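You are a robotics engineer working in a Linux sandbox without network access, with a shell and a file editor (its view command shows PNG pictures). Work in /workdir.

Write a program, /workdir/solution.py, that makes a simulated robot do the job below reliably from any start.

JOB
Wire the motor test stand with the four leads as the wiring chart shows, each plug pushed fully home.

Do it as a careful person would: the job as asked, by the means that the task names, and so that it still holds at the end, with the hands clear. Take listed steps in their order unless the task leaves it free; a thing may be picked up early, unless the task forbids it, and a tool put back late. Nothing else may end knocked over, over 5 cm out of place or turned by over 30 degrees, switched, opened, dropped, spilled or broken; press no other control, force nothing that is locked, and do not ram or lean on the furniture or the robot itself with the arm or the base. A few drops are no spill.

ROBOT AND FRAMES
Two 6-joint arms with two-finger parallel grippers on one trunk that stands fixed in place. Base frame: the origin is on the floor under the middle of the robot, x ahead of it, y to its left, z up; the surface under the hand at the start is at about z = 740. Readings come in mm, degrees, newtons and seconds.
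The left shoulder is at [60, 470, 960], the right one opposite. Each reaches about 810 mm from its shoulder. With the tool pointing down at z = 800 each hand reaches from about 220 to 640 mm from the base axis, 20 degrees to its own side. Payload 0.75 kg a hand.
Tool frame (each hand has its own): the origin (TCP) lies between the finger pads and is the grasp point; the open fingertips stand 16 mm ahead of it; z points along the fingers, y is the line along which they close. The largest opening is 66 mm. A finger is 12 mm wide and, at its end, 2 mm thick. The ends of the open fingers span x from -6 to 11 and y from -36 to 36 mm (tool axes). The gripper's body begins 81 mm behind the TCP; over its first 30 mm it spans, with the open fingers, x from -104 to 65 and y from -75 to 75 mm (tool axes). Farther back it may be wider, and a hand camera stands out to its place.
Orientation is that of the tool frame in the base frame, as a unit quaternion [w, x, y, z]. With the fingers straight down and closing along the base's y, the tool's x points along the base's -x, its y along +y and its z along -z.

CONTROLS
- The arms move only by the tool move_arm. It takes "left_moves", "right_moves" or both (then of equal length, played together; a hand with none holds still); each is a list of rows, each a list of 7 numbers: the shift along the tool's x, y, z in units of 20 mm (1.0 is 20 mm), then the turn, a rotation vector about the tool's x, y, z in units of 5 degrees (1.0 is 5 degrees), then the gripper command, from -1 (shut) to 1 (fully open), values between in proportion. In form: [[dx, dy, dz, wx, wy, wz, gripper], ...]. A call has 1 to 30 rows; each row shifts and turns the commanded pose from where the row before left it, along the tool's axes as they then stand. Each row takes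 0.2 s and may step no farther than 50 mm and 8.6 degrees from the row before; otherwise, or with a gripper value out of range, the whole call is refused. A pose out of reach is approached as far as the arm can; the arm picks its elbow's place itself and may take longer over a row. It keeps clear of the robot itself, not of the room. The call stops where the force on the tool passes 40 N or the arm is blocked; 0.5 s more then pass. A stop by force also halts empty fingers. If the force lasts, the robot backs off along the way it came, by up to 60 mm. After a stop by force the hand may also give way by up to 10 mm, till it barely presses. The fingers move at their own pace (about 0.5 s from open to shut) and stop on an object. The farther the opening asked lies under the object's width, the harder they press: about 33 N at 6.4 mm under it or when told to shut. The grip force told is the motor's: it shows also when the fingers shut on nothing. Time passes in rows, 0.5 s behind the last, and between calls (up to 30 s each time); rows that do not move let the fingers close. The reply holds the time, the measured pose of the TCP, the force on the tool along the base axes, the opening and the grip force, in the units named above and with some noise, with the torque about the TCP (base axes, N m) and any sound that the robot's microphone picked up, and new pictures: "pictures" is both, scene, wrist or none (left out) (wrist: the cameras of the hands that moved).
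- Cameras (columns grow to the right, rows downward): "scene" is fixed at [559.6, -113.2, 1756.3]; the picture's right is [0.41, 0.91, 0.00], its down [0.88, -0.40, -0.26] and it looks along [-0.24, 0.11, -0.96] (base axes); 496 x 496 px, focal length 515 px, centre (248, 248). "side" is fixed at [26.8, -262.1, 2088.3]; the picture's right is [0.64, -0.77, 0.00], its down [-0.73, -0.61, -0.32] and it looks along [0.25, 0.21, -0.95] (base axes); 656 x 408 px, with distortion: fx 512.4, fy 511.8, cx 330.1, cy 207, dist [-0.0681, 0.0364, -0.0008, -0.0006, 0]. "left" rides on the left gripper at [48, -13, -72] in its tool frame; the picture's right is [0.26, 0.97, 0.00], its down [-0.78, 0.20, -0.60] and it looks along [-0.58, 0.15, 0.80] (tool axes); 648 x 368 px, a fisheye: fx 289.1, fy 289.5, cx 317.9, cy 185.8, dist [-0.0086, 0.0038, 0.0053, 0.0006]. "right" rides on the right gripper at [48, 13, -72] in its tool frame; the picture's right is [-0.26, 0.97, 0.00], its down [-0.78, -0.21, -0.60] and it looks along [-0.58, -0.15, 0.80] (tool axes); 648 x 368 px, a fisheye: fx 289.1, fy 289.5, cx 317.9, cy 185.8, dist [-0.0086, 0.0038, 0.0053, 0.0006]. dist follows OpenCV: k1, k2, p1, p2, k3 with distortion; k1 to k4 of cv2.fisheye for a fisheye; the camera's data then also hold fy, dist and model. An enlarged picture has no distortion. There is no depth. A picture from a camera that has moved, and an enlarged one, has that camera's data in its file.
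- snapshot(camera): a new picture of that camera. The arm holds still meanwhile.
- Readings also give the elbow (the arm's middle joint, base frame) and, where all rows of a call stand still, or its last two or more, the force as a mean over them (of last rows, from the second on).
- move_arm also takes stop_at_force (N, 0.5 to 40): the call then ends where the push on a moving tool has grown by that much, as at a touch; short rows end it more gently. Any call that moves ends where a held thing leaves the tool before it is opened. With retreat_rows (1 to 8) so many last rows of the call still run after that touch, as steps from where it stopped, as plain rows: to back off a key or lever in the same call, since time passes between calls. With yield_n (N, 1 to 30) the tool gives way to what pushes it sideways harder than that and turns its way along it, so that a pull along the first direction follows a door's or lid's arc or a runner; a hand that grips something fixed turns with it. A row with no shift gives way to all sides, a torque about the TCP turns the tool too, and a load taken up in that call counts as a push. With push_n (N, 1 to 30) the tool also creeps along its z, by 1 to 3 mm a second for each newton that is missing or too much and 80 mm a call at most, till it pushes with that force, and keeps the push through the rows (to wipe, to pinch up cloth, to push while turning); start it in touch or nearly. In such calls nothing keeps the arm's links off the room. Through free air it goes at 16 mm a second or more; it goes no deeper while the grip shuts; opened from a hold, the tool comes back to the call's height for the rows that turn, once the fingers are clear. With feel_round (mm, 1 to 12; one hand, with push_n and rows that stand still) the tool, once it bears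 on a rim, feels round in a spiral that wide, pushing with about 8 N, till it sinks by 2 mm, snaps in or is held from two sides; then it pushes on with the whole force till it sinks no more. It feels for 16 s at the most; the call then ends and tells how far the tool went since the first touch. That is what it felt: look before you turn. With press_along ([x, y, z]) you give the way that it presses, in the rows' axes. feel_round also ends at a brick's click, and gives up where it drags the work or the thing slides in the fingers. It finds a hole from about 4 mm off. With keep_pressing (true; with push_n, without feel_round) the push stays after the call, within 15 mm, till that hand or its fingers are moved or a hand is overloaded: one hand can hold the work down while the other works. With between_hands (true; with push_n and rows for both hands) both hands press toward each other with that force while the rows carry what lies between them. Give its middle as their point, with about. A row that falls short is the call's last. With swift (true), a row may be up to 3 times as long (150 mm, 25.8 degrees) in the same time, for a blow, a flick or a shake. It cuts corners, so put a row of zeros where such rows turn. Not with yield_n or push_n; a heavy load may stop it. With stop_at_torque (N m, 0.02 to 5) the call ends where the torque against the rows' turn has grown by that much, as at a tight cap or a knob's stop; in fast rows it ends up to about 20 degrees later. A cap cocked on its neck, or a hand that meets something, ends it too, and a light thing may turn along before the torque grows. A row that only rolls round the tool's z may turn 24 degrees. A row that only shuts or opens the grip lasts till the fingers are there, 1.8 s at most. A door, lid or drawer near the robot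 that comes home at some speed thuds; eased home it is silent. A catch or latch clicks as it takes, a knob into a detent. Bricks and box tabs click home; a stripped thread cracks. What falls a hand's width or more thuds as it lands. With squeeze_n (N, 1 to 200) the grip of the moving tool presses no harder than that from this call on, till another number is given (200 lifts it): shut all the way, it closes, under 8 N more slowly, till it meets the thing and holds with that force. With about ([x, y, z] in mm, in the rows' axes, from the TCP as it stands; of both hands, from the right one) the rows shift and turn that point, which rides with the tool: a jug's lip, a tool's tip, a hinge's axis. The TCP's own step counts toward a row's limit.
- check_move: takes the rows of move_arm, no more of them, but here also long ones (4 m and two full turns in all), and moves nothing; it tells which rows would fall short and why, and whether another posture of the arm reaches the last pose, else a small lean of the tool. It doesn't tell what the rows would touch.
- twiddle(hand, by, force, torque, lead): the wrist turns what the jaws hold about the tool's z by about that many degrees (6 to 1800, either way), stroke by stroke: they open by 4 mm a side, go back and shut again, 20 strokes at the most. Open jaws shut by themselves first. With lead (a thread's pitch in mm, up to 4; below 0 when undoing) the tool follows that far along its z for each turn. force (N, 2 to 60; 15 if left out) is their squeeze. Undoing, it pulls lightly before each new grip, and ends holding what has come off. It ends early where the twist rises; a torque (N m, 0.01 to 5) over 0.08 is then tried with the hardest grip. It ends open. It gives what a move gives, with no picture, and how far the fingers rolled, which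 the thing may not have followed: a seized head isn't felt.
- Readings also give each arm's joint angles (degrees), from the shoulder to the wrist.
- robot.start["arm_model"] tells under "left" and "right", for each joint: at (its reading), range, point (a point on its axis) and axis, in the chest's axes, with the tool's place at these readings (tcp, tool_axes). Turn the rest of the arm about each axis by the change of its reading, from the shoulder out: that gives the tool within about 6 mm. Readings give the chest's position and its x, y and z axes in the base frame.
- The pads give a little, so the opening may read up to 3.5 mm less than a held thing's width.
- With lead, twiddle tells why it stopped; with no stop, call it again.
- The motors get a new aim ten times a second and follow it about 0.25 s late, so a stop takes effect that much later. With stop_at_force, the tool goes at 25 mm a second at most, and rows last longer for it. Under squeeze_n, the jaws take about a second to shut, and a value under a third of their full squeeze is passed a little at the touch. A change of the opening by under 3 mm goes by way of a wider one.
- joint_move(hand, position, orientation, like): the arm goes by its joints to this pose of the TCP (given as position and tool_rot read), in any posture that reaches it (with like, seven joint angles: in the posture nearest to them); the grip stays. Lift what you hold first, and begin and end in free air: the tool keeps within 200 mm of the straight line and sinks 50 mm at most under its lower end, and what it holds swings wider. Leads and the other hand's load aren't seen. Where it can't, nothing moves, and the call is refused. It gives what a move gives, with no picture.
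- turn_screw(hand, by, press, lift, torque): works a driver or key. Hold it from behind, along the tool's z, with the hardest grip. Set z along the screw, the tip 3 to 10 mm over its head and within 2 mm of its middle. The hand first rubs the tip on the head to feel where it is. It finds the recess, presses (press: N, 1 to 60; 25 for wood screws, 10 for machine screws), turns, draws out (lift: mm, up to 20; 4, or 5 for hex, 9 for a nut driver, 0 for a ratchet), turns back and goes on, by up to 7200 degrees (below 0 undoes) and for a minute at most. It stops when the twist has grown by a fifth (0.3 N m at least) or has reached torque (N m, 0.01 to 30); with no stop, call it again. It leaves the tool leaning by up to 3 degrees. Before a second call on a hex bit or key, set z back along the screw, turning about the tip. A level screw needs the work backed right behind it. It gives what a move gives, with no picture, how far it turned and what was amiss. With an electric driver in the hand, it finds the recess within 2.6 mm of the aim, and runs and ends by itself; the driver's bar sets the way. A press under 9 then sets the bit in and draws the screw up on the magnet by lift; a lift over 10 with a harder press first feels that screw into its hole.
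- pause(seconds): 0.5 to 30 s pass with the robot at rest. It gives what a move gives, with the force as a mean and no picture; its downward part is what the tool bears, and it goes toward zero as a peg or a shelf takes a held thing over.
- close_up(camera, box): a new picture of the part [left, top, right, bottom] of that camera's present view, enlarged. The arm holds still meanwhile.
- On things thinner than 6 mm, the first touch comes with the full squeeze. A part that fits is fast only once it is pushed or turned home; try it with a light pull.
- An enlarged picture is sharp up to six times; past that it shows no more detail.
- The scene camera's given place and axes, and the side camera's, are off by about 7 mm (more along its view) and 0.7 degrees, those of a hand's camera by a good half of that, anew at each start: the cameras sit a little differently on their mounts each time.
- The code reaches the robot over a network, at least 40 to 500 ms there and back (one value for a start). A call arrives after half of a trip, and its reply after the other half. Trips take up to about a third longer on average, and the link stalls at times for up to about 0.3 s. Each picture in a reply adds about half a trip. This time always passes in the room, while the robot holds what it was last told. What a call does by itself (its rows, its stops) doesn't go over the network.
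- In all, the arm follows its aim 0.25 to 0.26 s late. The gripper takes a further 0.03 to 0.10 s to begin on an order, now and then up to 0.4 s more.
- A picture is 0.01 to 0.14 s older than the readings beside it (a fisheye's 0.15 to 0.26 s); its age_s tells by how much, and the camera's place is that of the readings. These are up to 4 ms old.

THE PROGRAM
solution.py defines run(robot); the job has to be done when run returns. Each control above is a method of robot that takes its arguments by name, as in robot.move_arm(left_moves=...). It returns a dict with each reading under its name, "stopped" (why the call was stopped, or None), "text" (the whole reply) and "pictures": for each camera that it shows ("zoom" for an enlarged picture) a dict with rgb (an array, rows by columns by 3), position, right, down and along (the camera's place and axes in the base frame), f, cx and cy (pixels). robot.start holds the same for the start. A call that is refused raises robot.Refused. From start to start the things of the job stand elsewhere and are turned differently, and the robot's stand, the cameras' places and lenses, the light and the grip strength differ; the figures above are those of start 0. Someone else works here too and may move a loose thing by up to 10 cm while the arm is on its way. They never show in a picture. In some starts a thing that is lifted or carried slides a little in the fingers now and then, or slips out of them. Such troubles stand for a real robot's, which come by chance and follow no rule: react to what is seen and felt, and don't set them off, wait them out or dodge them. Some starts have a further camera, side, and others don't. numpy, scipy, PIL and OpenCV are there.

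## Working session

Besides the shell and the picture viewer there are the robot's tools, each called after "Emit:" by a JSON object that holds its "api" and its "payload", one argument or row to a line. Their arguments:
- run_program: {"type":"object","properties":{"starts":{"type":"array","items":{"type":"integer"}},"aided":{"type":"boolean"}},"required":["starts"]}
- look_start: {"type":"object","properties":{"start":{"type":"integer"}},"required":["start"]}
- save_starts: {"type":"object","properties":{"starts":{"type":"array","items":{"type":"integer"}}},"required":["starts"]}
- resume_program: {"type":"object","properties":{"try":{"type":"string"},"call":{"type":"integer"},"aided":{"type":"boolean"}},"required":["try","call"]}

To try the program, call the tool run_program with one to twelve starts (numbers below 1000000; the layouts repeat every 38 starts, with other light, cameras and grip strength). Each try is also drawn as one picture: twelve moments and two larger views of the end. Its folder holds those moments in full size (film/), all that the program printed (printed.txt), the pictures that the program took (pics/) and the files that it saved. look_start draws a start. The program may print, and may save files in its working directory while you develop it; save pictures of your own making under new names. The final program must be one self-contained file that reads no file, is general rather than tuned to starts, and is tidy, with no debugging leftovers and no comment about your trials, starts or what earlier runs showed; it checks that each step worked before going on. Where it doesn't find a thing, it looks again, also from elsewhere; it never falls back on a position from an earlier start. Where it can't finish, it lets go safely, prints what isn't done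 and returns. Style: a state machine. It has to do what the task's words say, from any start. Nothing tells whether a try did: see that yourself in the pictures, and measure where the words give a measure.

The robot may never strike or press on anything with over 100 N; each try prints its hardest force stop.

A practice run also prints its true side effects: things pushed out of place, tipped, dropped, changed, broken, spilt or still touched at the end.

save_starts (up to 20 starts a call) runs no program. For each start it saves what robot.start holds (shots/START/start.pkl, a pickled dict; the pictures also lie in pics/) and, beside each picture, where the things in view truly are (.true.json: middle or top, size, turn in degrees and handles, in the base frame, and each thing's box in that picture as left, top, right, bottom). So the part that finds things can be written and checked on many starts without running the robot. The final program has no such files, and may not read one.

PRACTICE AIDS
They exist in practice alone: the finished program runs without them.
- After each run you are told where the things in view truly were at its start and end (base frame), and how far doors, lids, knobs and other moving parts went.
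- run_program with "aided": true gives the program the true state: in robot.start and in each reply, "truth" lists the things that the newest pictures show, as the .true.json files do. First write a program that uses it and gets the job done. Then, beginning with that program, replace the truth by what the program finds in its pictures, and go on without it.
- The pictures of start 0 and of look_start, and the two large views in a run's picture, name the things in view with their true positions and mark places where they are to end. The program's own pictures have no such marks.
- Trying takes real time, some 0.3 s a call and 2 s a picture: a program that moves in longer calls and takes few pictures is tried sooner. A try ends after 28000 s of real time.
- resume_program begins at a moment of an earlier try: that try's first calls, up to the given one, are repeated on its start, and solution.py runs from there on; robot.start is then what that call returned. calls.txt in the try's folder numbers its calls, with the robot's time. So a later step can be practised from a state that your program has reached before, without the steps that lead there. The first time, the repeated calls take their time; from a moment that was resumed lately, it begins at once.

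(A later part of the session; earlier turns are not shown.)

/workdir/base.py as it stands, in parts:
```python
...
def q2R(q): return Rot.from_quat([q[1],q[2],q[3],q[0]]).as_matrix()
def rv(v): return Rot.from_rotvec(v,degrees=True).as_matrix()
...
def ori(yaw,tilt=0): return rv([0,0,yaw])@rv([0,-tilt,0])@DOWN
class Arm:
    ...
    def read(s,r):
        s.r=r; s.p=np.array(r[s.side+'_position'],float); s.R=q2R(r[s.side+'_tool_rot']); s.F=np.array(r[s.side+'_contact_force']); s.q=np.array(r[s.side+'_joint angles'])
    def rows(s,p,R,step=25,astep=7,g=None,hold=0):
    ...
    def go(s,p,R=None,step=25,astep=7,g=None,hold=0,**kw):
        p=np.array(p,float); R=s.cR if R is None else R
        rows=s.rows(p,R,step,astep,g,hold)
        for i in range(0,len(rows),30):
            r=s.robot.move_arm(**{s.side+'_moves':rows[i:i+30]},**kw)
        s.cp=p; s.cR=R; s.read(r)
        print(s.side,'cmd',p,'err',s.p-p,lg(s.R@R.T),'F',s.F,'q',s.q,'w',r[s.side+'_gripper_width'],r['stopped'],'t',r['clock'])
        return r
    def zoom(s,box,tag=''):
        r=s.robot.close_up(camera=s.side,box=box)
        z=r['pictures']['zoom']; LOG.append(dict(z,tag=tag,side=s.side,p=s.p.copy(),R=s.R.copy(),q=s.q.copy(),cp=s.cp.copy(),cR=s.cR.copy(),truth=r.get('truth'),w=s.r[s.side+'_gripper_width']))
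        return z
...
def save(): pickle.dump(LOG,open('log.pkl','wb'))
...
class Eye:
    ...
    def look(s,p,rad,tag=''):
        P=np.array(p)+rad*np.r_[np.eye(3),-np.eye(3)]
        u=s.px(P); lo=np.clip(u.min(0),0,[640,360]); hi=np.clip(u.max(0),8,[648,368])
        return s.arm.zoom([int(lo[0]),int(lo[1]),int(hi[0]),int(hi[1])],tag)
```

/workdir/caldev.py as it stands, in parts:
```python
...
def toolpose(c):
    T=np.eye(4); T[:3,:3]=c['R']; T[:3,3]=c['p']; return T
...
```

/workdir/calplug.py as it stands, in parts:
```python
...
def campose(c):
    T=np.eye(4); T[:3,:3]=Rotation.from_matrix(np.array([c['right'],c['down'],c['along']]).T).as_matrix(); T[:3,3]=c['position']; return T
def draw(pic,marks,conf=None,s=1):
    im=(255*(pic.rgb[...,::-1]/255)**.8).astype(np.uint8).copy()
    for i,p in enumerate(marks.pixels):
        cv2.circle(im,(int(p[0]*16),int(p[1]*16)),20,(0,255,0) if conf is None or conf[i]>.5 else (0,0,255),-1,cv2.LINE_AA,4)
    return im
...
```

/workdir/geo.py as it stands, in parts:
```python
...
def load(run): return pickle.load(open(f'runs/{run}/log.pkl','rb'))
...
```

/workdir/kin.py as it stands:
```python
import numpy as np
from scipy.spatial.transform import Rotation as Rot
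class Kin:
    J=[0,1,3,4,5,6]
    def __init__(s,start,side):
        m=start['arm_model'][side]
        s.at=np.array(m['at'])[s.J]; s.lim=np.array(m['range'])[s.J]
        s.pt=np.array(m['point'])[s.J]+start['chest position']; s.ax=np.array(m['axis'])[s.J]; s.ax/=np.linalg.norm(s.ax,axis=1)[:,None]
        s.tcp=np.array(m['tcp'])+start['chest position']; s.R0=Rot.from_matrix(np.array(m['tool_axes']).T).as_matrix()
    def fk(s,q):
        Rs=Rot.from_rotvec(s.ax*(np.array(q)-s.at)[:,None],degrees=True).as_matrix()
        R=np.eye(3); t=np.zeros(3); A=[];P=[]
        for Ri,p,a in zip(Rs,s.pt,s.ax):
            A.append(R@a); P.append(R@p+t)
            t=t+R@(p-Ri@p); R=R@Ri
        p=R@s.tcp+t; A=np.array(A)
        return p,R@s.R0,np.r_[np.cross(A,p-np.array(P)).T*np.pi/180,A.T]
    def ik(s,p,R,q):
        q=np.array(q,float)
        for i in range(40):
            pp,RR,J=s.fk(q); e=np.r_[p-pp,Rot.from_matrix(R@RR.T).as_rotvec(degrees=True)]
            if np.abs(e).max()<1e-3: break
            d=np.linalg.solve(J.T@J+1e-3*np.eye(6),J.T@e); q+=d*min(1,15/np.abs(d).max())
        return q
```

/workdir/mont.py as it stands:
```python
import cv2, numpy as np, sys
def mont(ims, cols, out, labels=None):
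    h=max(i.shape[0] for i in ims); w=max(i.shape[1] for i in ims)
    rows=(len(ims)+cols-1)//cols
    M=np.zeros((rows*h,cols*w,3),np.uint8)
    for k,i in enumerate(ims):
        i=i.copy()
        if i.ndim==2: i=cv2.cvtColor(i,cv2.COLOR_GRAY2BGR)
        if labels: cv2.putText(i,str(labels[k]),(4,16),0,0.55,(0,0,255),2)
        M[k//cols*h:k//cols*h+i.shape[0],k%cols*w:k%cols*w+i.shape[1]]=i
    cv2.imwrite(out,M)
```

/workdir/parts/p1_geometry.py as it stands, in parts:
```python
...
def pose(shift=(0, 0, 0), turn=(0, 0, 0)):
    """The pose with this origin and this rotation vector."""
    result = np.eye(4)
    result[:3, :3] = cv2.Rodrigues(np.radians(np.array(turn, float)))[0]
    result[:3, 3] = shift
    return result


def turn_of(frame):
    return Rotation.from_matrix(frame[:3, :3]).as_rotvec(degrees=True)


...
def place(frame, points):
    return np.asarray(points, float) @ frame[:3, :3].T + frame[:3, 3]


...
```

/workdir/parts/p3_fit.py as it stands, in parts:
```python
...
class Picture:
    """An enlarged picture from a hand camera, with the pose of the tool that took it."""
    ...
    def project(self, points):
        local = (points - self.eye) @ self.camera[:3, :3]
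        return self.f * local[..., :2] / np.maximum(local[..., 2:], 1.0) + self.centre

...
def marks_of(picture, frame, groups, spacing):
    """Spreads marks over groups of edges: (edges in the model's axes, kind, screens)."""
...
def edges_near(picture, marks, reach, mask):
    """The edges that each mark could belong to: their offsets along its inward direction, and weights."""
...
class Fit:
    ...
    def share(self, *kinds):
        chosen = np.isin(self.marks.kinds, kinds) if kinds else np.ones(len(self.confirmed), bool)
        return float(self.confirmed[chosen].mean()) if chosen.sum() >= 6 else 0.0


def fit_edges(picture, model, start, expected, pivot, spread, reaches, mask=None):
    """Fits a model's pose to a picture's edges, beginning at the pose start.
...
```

View /workdir/v/b.png

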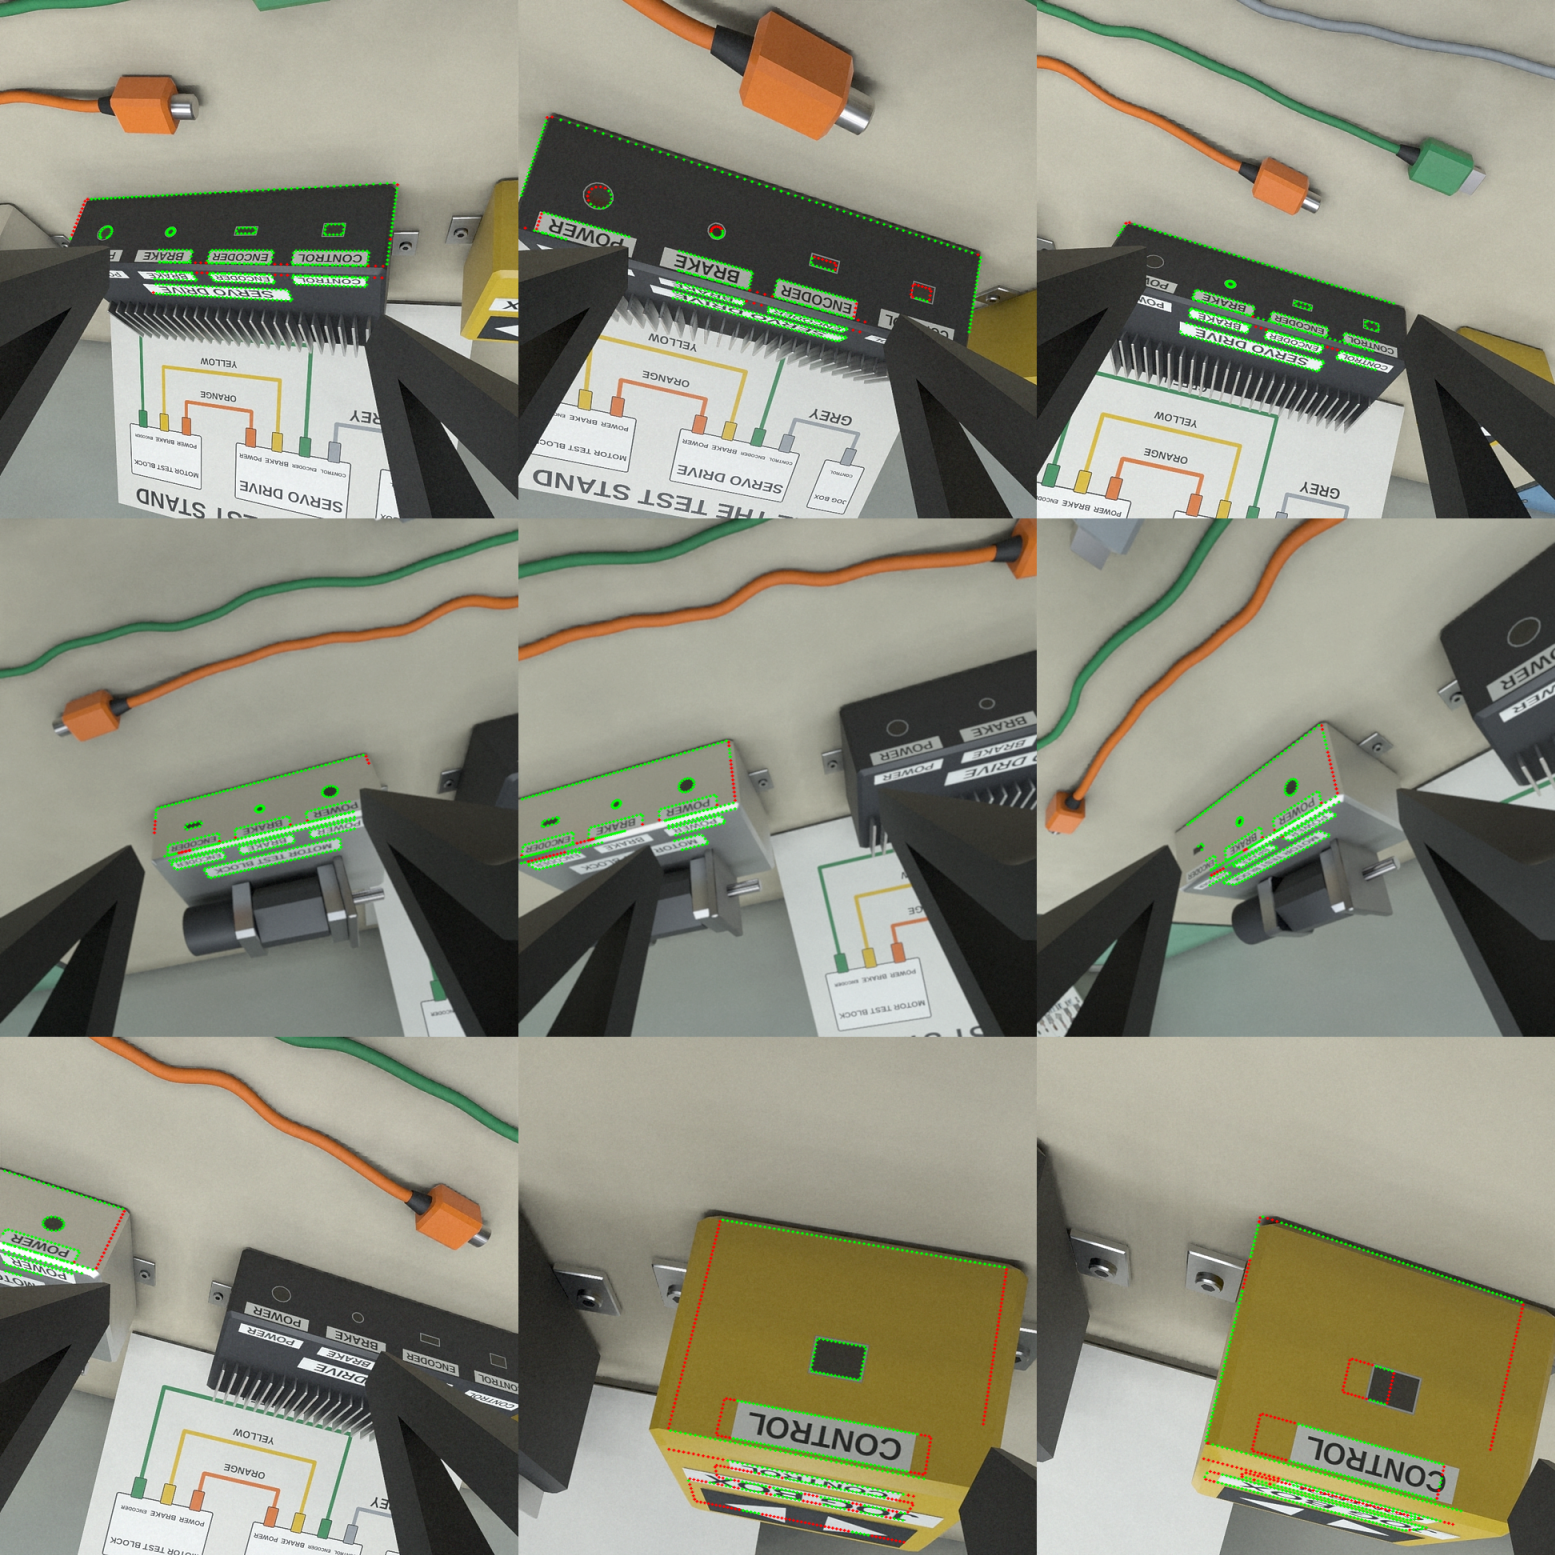

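```bash
cd /workdir; cat base.py kin.py > solution.py; cat >> solution.py <<'E'
def run(robot):
    ch=[t for t in robot.start['truth'] if t['name']=='wiring chart']; print(ch)
    cx,cy=ch[0]['centre'][:2]; fx=cx-250
    A=Arm(robot,'left'); B=Arm(robot,'right'); EA=Eye(A); EB=Eye(B)
    B.go([330,-330,1000],ori(0)); A.go([330,330,1000],ori(0))
    for H,E,s in((A,EA,1),(B,EB,-1)):
        H.go([400,330*s,900],ori(0,-10))
        for g in(1,0,-.4,-.8):
            H.go(H.cp,g=g,hold=5)
            w=H.r[H.side+'_gripper_width']
            E.look(H.p+H.R@[0,0,5],w/2+18,'fingers')
            if g==1:
                for k in(-1,1): E.look(H.p+H.R@[0,k*35,5],18,'finger')
        H.go([330,330*s,1000],ori(0),g=1)
    def view(H,E,y,yaw,tilt,dx,z,rad,tag):
        R=ori(yaw,tilt); t=np.array([fx,y,790.])
        H.go(t+rv([0,0,yaw])@[-dx,0,z],R); E.look(t,rad,tag)
    A.go([fx-120,cy+200,950],ori(0,20))
    for a in[(0,15,60,70,60),(-25,15,70,80,60),(25,15,70,80,60),(0,30,110,70,60),(0,5,30,90,60),(0,20,100,140,130)]: view(A,EA,cy+200,*a,'jog')
    for y in(90,30,-30):
      for a in[(-15,15,60,70,60),(-35,15,70,80,70),(0,30,110,70,70)]: view(A,EA,cy+y,*a,'servo')
    A.go([330,330,1000],ori(0))
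    B.go([fx-120,cy-315,950],ori(0,20))
    for y in(-60,0,60):
      for a in[(0,15,60,70,60),(25,15,70,80,70),(-20,30,110,70,70)]: view(B,EB,cy-315+y,*a,'motor')
    for a in[(25,25,70,80,70),(30,30,110,70,70)]: view(B,EB,cy-90,*a,'servo')
    save()
E
```

```text
(no output)
```

Emit:
{"api": "run_program", "payload": {
  "starts": [9,0],
  "aided": true
}}

```text
start 9: the program crashed; ended at 0 s after 0 calls; force stops 0; side effects: none; picture: runs/009_start9/film.png
truly, at the start (base frame, mm): orange lead middle [433.0, -62.0, 745.0]; orange plug middle [455.0, 140.0, 750.0], turned -8.0 degrees; orange plug middle [428.0, -265.0, 750.0], turned -177.0 degrees; grey lead middle [362.0, 140.0, 744.0]; grey plug middle [340.0, 321.0, 748.0], turned 10.0 degrees; grey plug middle [368.0, -42.0, 748.0], turned -179.0 degrees; yellow lead middle [330.0, -37.0, 743.0]; yellow plug middle [310.0, 213.0, 748.0], turned 11.0 degrees; yellow plug middle [317.0, -289.0, 748.0], turned 176.0 degrees; green lead middle [398.0, -81.0, 743.0]; green plug middle [410.0, 231.0, 747.0], turned -2.0 degrees; green plug middle [384.0, -393.0, 747.0], turned 177.0 degrees
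truly, at the end (base frame, mm): orange lead middle [433.0, -62.0, 745.0]; orange plug middle [455.0, 140.0, 750.0], turned -8.0 degrees; orange plug middle [428.0, -265.0, 750.0], turned -177.0 degrees; grey lead middle [362.0, 140.0, 744.0]; grey plug middle [340.0, 321.0, 748.0], turned 10.0 degrees; grey plug middle [368.0, -42.0, 748.0], turned -179.0 degrees; yellow lead middle [330.0, -37.0, 743.0]; yellow plug middle [310.0, 213.0, 748.0], turned 11.0 degrees; yellow plug middle [317.0, -289.0, 748.0], turned 176.0 degrees; green lead middle [398.0, -81.0, 743.0]; green plug middle [410.0, 231.0, 747.0], turned -2.0 degrees; green plug middle [384.0, -393.0, 747.0], turned 177.0 degrees
[]
Traceback (most recent call last):
  File "solution.py", line 78, in run
    cx,cy=ch[0]['centre'][:2]; fx=cx-250
          ~~^^^
IndexError: list index out of range

start 0: the program ran to its end; ended at 99 s after 81 calls; force stops 0; side effects: none; picture: runs/009_start0/film.png
truly, at the start (base frame, mm): orange lead middle [419.0, -125.0, 745.0]; orange plug middle [414.0, 78.0, 750.0], turned 1.0 degrees; orange plug middle [420.0, -328.0, 750.0], turned -179.0 degrees; grey lead middle [350.0, 179.0, 744.0]; grey plug middle [418.0, 349.0, 748.0], turned -23.0 degrees; grey plug middle [272.0, 15.0, 748.0], turned 150.0 degrees; yellow lead middle [307.0, -104.0, 743.0]; yellow plug middle [401.0, 129.0, 748.0], turned -31.0 degrees; yellow plug middle [237.0, -347.0, 748.0], turned 164.0 degrees; green lead middle [311.0, -19.0, 744.0]; green plug middle [281.0, 292.0, 747.0], turned 4.0 degrees; green plug middle [323.0, -330.0, 747.0], turned 175.0 degrees; wiring chart middle [736.0, -4.0, 873.0], turned -90.0 degrees
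truly, at the end (base frame, mm): orange lead middle [419.0, -125.0, 745.0]; orange plug middle [414.0, 78.0, 750.0], turned 1.0 degrees; orange plug middle [420.0, -328.0, 750.0], turned -179.0 degrees; grey lead middle [350.0, 179.0, 744.0]; grey plug middle [418.0, 349.0, 748.0], turned -23.0 degrees; grey plug middle [272.0, 15.0, 748.0], turned 150.0 degrees; yellow lead middle [307.0, -104.0, 743.0]; yellow plug middle [401.0, 129.0, 748.0], turned -31.0 degrees; yellow plug middle [237.0, -347.0, 748.0], turned 164.0 degrees; green lead middle [311.0, -19.0, 744.0]; green plug middle [281.0, 292.0, 747.0], turned 4.0 degrees; green plug middle [323.0, -330.0, 747.0], turned 175.0 degrees; wiring chart middle [736.0, -4.0, 873.0], turned -90.0 degrees
err [-0.94 -0.23  0.8 ] [0.21 0.13 0.3 ] F [-12.2  16.2   0. ] q [ 56.3  52.8   0.   44.9 -10.4  71.5  43.9] w 66.0 None t 64.0
left cmd [428.66   6.15 870.  ] err [ -0.96  -2.65 -11.6 ] [0.88 0.52 0.34] F [ 12.1 -16.8  -1.8] q [53.4 46.1  0.  58.1 -5.6 62.8 20.6] w 66.0 None t 65.7
left cmd [376. -34. 860.] err [0.3 0.9 0.6] [ 0.34  0.2  -0.38] F [-6.6 16.   0.3] q [ 66.7  47.3   0.   59.3 -30.5  64.3  77.5] w 66.0 None t 68.2
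left cmd [ 330.  330. 1000.] err [ 1.1 -2.5  0.1] [-0.57 -0.23  0.  ] F [ 6.9 -6.2  2.1] q [ 27.4  -8.9   0.  111.6   0.5  76.9  27.3] w 66.0 None t 72.7
right cmd [ 366. -319.  950.] err [0.3 1.6 2.5] [ 0.8   0.3  -0.56] F [5.4 1.5 1.7] q [ 32.2  -9.4   0.  124.  -13.   49.   39.9] w 66.0 None t 74.1
right cmd [ 426. -379.  860.] err [-5.5  2.6 -1.7] [ 0.58  0.18 -0.04] F [-8.6 -1.4  0.6] q [ 16.5   7.4   0.  124.   -6.4  34.5  21.4] w 66.0 None t 75.9
right cmd [ 422.56 -408.58  870.  ] err [-0.06  5.48 -4.  ] [0.74 0.68 0.17] F [10.5  2.8 -2.1] q [  7.6   6.1   0.  123.9   8.8  36.5 -23.9] w 66.0 None t 78.0
right cmd [ 382.63 -341.38  860.  ] err [2.77 1.28 3.4 ] [ 0.99 -0.34 -0.36] F [ 0.  -2.5  4.3] q [ 35.1   3.3   0.  133.7 -47.1  33.3  93.6] w 66.0 None t 80.7
right cmd [ 426. -319.  860.] err [-3.4  2.2 -0.3] [ 0.44 -0.06  0.17] F [-8.4 -3.4  0.3] q [ 26.   10.7   0.  118.9 -10.   37.1  33.2] w 66.0 None t 82.7
right cmd [ 422.56 -348.58  870.  ] err [-0.16  3.78 -4.1 ] [0.75 0.22 0.03] F [ 8.9  3.9 -3.4] q [ 17.7   7.9   0.  121.4   4.5  35.9 -10.6] w 66.0 None t 84.8
right cmd [ 382.63 -281.38  860.  ] err [-1.53 -1.62  0.7 ] [0.35 0.06 0.07] F [-5.8 -6.1  1.2] q [ 44.    8.9   0.  126.4 -44.4  39.3  97.7] w 66.0 None t 87.5
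right cmd [ 426. -259.  860.] err [-2.6  0.9 -0.1] [ 0.39  0.05 -0.3 ] F [-8.7 -4.3  1. ] q [ 34.1  15.3   0.  111.7 -12.4  40.9  43. ] w 66.0 None t 89.5
right cmd [ 422.56 -288.58  870.  ] err [ 0.34  3.78 -4.  ] [ 0.13  0.44 -0.17] F [ 9.1  6.2 -3. ] q [ 27.2  11.6   0.  115.8  -0.5  37.9   2.8] w 66.0 None t 91.5
right cmd [ 382.63 -221.38  860.  ] err [-0.93 -2.62  1.6 ] [ 0.48  0.01 -0.03] F [-5.5 -7.   1.6] q [ 50.7  15.2   0.  116.4 -41.   45.3  99.5] w 66.0 None t 94.1
right cmd [ 422.56 -123.58  870.  ] err [-3.36 -0.62 -0.6 ] [ 0.01  0.17 -0.15] F [-7.8 -7.6  1.3] q [ 47.7  22.3   0.  101.  -16.6  34.7  34.7] w 66.0 None t 96.7
right cmd [ 390.74 -149.    860.  ] err [ 3.46  0.5  -4.  ] [-0.16  0.74 -0.6 ] F [ 7.4  7.2 -3.2] q [ 47.6  17.1   0.  114.5 -23.5  22.   38. ] w 66.0 None t 98.3
```

```bash
cd /workdir; cat > /tmp/m.py <<'E'
import sys; sys.path.insert(0,'/workdir')
from geo import *
L=load('009_start0')
print([(i,c['tag'],c['w']) for i,c in enumerate(L)])
ims=[cv2.resize((255*(c['rgb'][...,::-1]/255)**.5).astype(np.uint8),(432,432),interpolation=cv2.INTER_AREA) for c in L]
mont(ims[:12],4,'v/a.png',range(12))
ims=[cv2.resize((255*(c['rgb'][...,::-1]/255)**.8).astype(np.uint8),(300,300),interpolation=cv2.INTER_AREA) for c in L]
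mont(ims[12:],6,'v/b.png',range(12,50))
E
python /tmp/m.py
```

```text
[(0, 'fingers', 66.0), (1, 'finger', 66.0), (2, 'finger', 66.0), (3, 'fingers', 33.0), (4, 'fingers', 20.1), (5, 'fingers', 6.0), (6, 'fingers', 66.0), (7, 'finger', 66.0), (8, 'finger', 66.0), (9, 'fingers', 33.0), (10, 'fingers', 20.1), (11, 'fingers', 6.0), (12, 'jog', 66.0), (13, 'jog', 66.0), (14, 'jog', 66.0), (15, 'jog', 66.0), (16, 'jog', 66.0), (17, 'jog', 66.0), (18, 'servo', 66.0), (19, 'servo', 66.0), (20, 'servo', 66.0), (21, 'servo', 66.0), (22, 'servo', 66.0), (23, 'servo', 66.0), (24, 'servo', 66.0), (25, 'servo', 66.0), (26, 'servo', 66.0), (27, 'motor', 66.0), (28, 'motor', 66.0), (29, 'motor', 66.0), (30, 'motor', 66.0), (31, 'motor', 66.0), (32, 'motor', 66.0), (33, 'motor', 66.0), (34, 'motor', 66.0), (35, 'motor', 66.0), (36, 'servo', 66.0), (37, 'servo', 66.0)]
```

View /workdir/v/a.png

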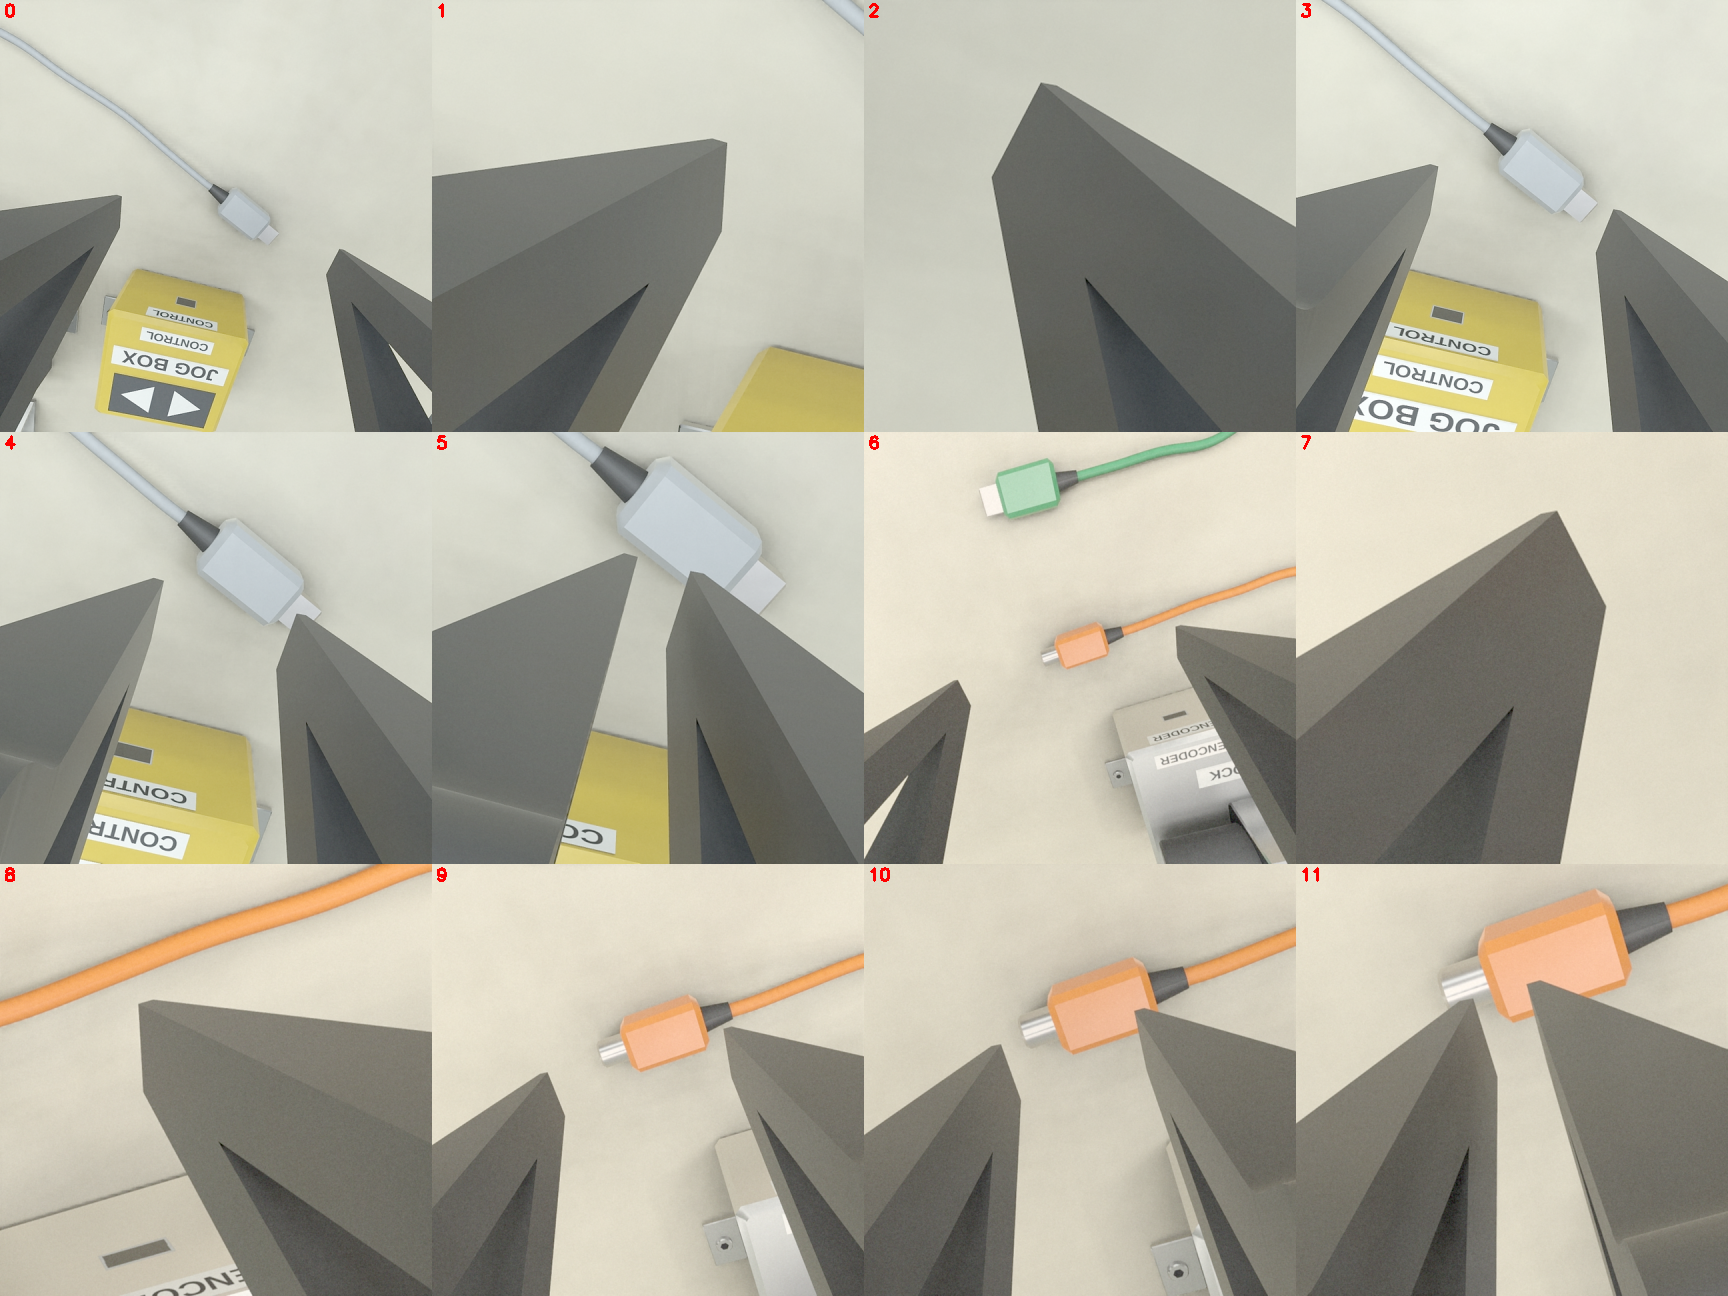

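View /workdir/v/b.png

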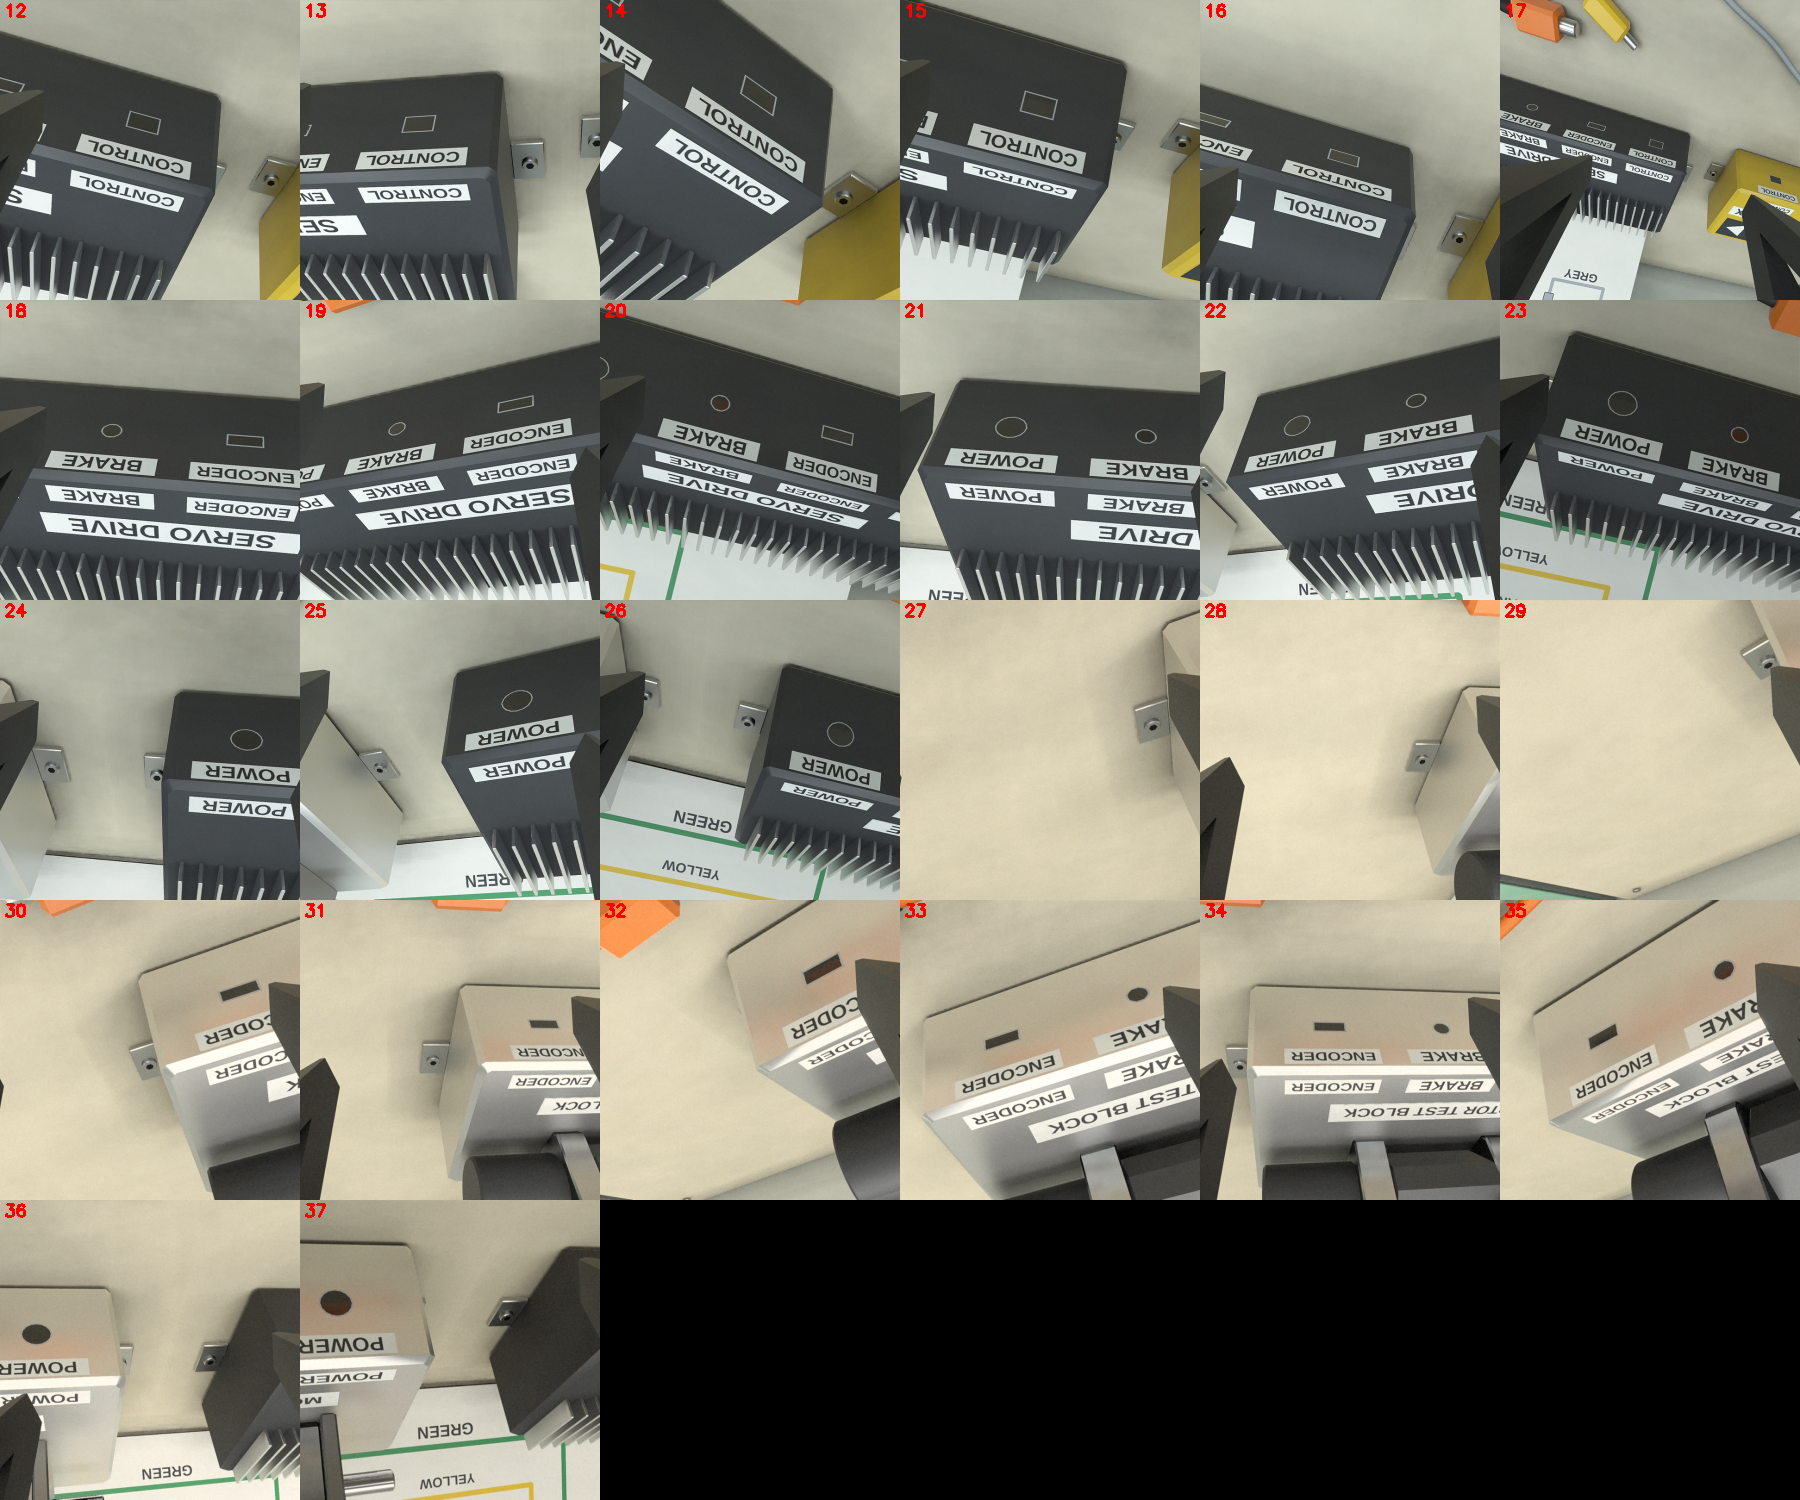

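```bash
cd /workdir; cat > calfin.py <<'E'
from caldev import *
def fpts(d,s):
    a,t,sf,sn,si,so,off,sn2=d; P=[]
    for z in(16,-25):
        b=16-z
        P+=[(-a-sf*b,s*(off+si*b),z),(a+sn*b,s*(off+si*b),z),(a+sn2*b,s*(off+t+so*b),z)]
    return np.array(P)
def fedges(d,s,w):
    P=fpts(d,s)+[0,s*w/2,0]; E=P[np.array([(3,0),(0,1),(1,2),(2,5),(1,4)])]
    return E if s>0 else E[:,::-1]
L0=pickle.load(open('runs/009_start0/log.pkl','rb')); L9=pickle.load(open('runs/004_start9/log.pkl','rb'))
sets=[L0[:6],L0[6:12],L9[5:8]]
def nominal(c,side):
    return inv(toolpose(c))@campose(c)
d=np.array([5.5,1.6,.38,.19,.106,.47,0,.19]); M=[];ims=[]
ST={0:pickle.load(open('shots/0/start.pkl','rb')),9:pickle.load(open('shots/9/start.pkl','rb'))}
from base import q2R
def mount0(st,side):
    T=np.eye(4); T[:3,:3]=q2R(st[side+'_tool_rot']); T[:3,3]=st[side+'_position']; return inv(T)@campose(st['pictures'][side])
M0=[mount0(ST[0],'left'),mount0(ST[0],'right'),mount0(ST[9],'left')]
for m in M0: print(m[:3,3],turn_of(m))
pics=[[Picture(c,np.eye(4),m,c['w'],np.ones(3)) for c in S] for S,m in zip(sets,M0)]
def model(pic,frame,reach):
    E=np.concatenate([fedges(d,s,pic.opening)[:4] for s in(-1,1)]); return [(E,DARK,[])]
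T=[]
for ps in pics:
    best=None
    for x in(-6,0,6):
      for y in(-6,0,6):
        f=fit_edges(ps[0],model,pose([x,y,0]),np.eye(4),ps[0].camera,[5,5,5,.4,.4,.4],[60,40,25,16,9,5])
        if best is None or f.confirmed.sum()>best.confirmed.sum(): best=f
    print(best.share(),best.frame[:3,3]); T.append(best.frame)
for it in range(7):
    obs=[]
    for k,ps in enumerate(pics):
      for pic in ps:
        E=model(pic,0,0)[0][0]
        Mk=marks_of(pic,T[k],model(pic,0,0),5); off,w=edges_near(pic,Mk,16 if it<3 else 5,None)
        sc=w*np.exp(-.5*(off/(8 if it<3 else 2))**2); j=sc.argmax(1); ok=sc.max(1)>.3
        loc=place(inv(T[k]),Mk.points)
        dirs=E[:,1]-E[:,0]; t=np.clip(((loc[:,None]-E[:,0])*dirs).sum(2)/(dirs**2).sum(1),0,1); dist=norm(E[:,0]+t[...,None]*dirs-loc[:,None],axis=2); e=dist.argmin(1)
        obs.append((k,pic,e[ok],t[np.arange(len(e)),e][ok],(Mk.pixels+off[np.arange(len(j)),j][:,None]*Mk.inward)[ok],Mk.inward[ok]))
        if it==6: ims.append(cv2.resize(draw(pic,Mk,sc.max(1)*3*(abs(off[np.arange(len(j)),j])<1.3)),(324,324),interpolation=cv2.INTER_AREA))
    n=len(d); d0=d.copy()
    def res(x):
        r=[]
        for i,(k,pic,idx,t,px,nn) in enumerate(obs):
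            e=x[n+6*k:n+6+6*k]; E=np.concatenate([fedges(x[:n],s,pic.opening+x[n+18+i])[:4] for s in(-1,1)])
            Pp=place(T[k]@pose(e[:3],e[3:]),E[idx,0]*(1-t[:,None])+E[idx,1]*t[:,None])
            r.append(((pic.project(Pp)-px)*nn).sum(1))
        for k in range(3):
            e=x[n+6*k:n+6+6*k]; r.append(turn_of(T[k]@pose(e[:3],e[3:]))*2)
        return np.concatenate(r+[(x[:n]-d0)*.3,x[n+18:]*30,[(x[3]-x[7])*1000,x[6]*100]])
    s=least_squares(res,np.r_[d,np.zeros(18+len(obs))],loss='soft_l1',f_scale=1,max_nfev=12); d=s.x[:n]
    for k in range(3): e=s.x[n+6*k:n+6+6*k]; T[k]=T[k]@pose(e[:3],e[3:])
    print(d.round(3).tolist(),np.median(abs(s.fun)),s.x[n+18:])
for t in T: print(inv(t)[:3,3],turn_of(t))
mont(ims,5,'v/a.png')
E
python calfin.py
```

```text
[ 48.39 -12.99 -72.47] [-31.15 -23.96  72.51]
[ 48.15  12.4  -71.67] [-25.74 -33.32 100.9 ]
[ 48.25 -12.63 -72.74] [-31.19 -24.04  72.45]
0.0762752277855204 [-21.83   3.23   6.55]
0.11510368046307486 [ -9.07  -0.87 -22.7 ]
0.09265441404254612 [-10.86   1.64 -10.06]
[6.588, -0.143, 0.243, 0.028, 0.076, 0.612, -0.005, 0.028] 1.7780793576596339 [ 0.01  0.   -0.   -0.01 -0.04  0.    0.    0.   -0.   -0.    0.    0.01 -0.01  0.02 -0.02]
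[6.777, -2.334, 0.157, -0.013, 0.035, 0.514, -0.004, -0.013] 1.5158339123754274 [ 0.01  0.01 -0.   -0.05 -0.02  0.   -0.   -0.    0.    0.   -0.02  0.01 -0.01  0.02 -0.01]
[6.86, -2.041, 0.051, 0.124, 0.019, 0.367, -0.001, 0.124] 1.4589503631280962 [ 0.01  0.01 -0.   -0.08 -0.01  0.    0.    0.    0.   -0.   -0.    0.02 -0.    0.    0.  ]
[6.893, -1.829, 0.03, 0.144, 0.023, 0.357, -0.003, 0.144] 0.5196731826335812 [ 0.    0.    0.   -0.01 -0.02 -0.   -0.01  0.    0.    0.   -0.01  0.    0.   -0.    0.  ]
[6.925, -1.757, 0.011, 0.145, 0.024, 0.363, -0.002, 0.145] 0.6006521324005851 [ 0.    0.01 -0.   -0.01 -0.01  0.   -0.    0.    0.    0.   -0.01  0.    0.   -0.    0.  ]
[6.974, -1.884, -0.001, 0.145, 0.023, 0.359, -0.002, 0.145] 0.47851352521497814 [ 0.    0.    0.   -0.01 -0.01  0.    0.   -0.   -0.01  0.   -0.   -0.    0.   -0.    0.  ]
[6.919, -1.872, -0.01, 0.149, 0.023, 0.359, -0.002, 0.149] 0.461647627243832 [ 0.    0.   -0.   -0.01 -0.   -0.01  0.   -0.    0.    0.   -0.01  0.    0.   -0.    0.  ]
[ 21.01  -1.98 -13.91] [-1.45 -4.19 -0.71]
[10.26 -1.75 16.91] [-1.21  0.75  3.99]
[13.38 -0.85 -6.12] [ 0.09  0.07 -0.45]
```

View /workdir/v/a.png

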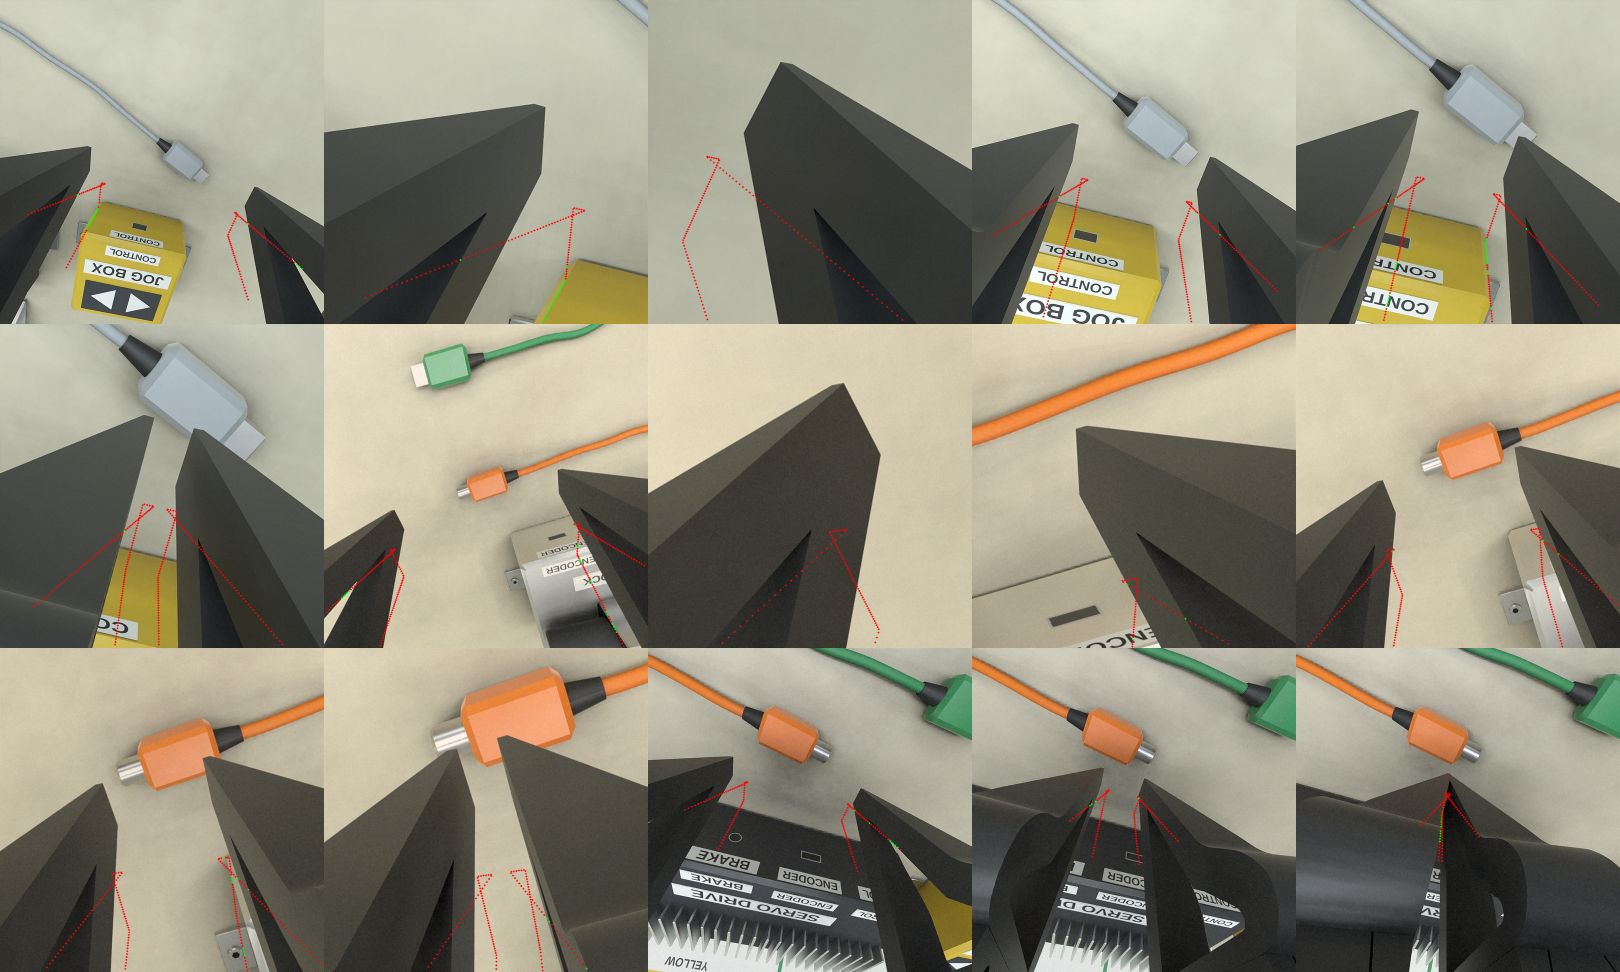

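```bash
cd /workdir; sed -i 's/return E if s>0 else/return E if s<0 else/' calfin.py; python calfin.py
```

```text
[ 48.39 -12.99 -72.47] [-31.15 -23.96  72.51]
[ 48.15  12.4  -71.67] [-25.74 -33.32 100.9 ]
[ 48.25 -12.63 -72.74] [-31.19 -24.04  72.45]
0.8768115942028986 [-0.26 -0.08  0.94]
0.8985507246376812 [0.11 0.44 0.87]
0.7918785066565119 [ 6.71 -3.1  -7.  ]
[5.555, 1.635, 0.363, 0.166, 0.106, 0.495, -0.123, 0.175] 0.5959319850984317 [-0.01 -0.05  0.01 -0.01 -0.03  0.03 -0.02  0.02 -0.07  0.   -0.03  0.05  0.01  0.01 -0.02]
[5.016, 1.744, 0.365, 0.193, 0.103, 0.461, -0.303, 0.191] 0.3429165355952988 [-0.09 -0.23 -0.07  0.05  0.07  0.28 -0.12 -0.05 -0.3   0.05  0.06  0.29 -0.03  0.09 -0.07]
[4.977, 1.673, 0.355, 0.201, 0.098, 0.45, -0.201, 0.195] 0.27815741412346096 [-0.05 -0.14 -0.03  0.03  0.02  0.18 -0.03 -0.04 -0.14  0.07  0.03  0.18 -0.08  0.05 -0.07]
[4.994, 1.674, 0.362, 0.19, 0.101, 0.458, -0.185, 0.191] 0.2369383118672581 [-0.01 -0.03 -0.02  0.01 -0.02  0.07 -0.   -0.02 -0.03  0.02 -0.01  0.08 -0.01  0.   -0.01]
[5.02, 1.671, 0.359, 0.189, 0.098, 0.451, -0.106, 0.189] 0.22531751783499798 [-0.01  0.    0.03 -0.01 -0.1  -0.01 -0.    0.01  0.    0.01 -0.08  0.    0.04  0.04 -0.15]
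[5.019, 1.674, 0.361, 0.188, 0.099, 0.453, -0.112, 0.188] 0.21123016380358067 [-0.01 -0.    0.03 -0.   -0.09 -0.   -0.    0.01 -0.01  0.02 -0.07  0.01 -0.01  0.02 -0.72]
[5.019, 1.674, 0.36, 0.189, 0.099, 0.453, -0.112, 0.189] 0.21025852688923827 [-0.01 -0.    0.03 -0.   -0.09 -0.   -0.    0.01 -0.    0.02 -0.07  0.01 -0.01  0.02 -0.93]
[ 0.34  0.29 -2.79] [-0.03 -0.14  0.05]
[-0.03 -0.59 -2.87] [ 0.39 -0.42  0.17]
[-6.68  3.17  5.76] [-0.11 -0.84 -0.14]
```

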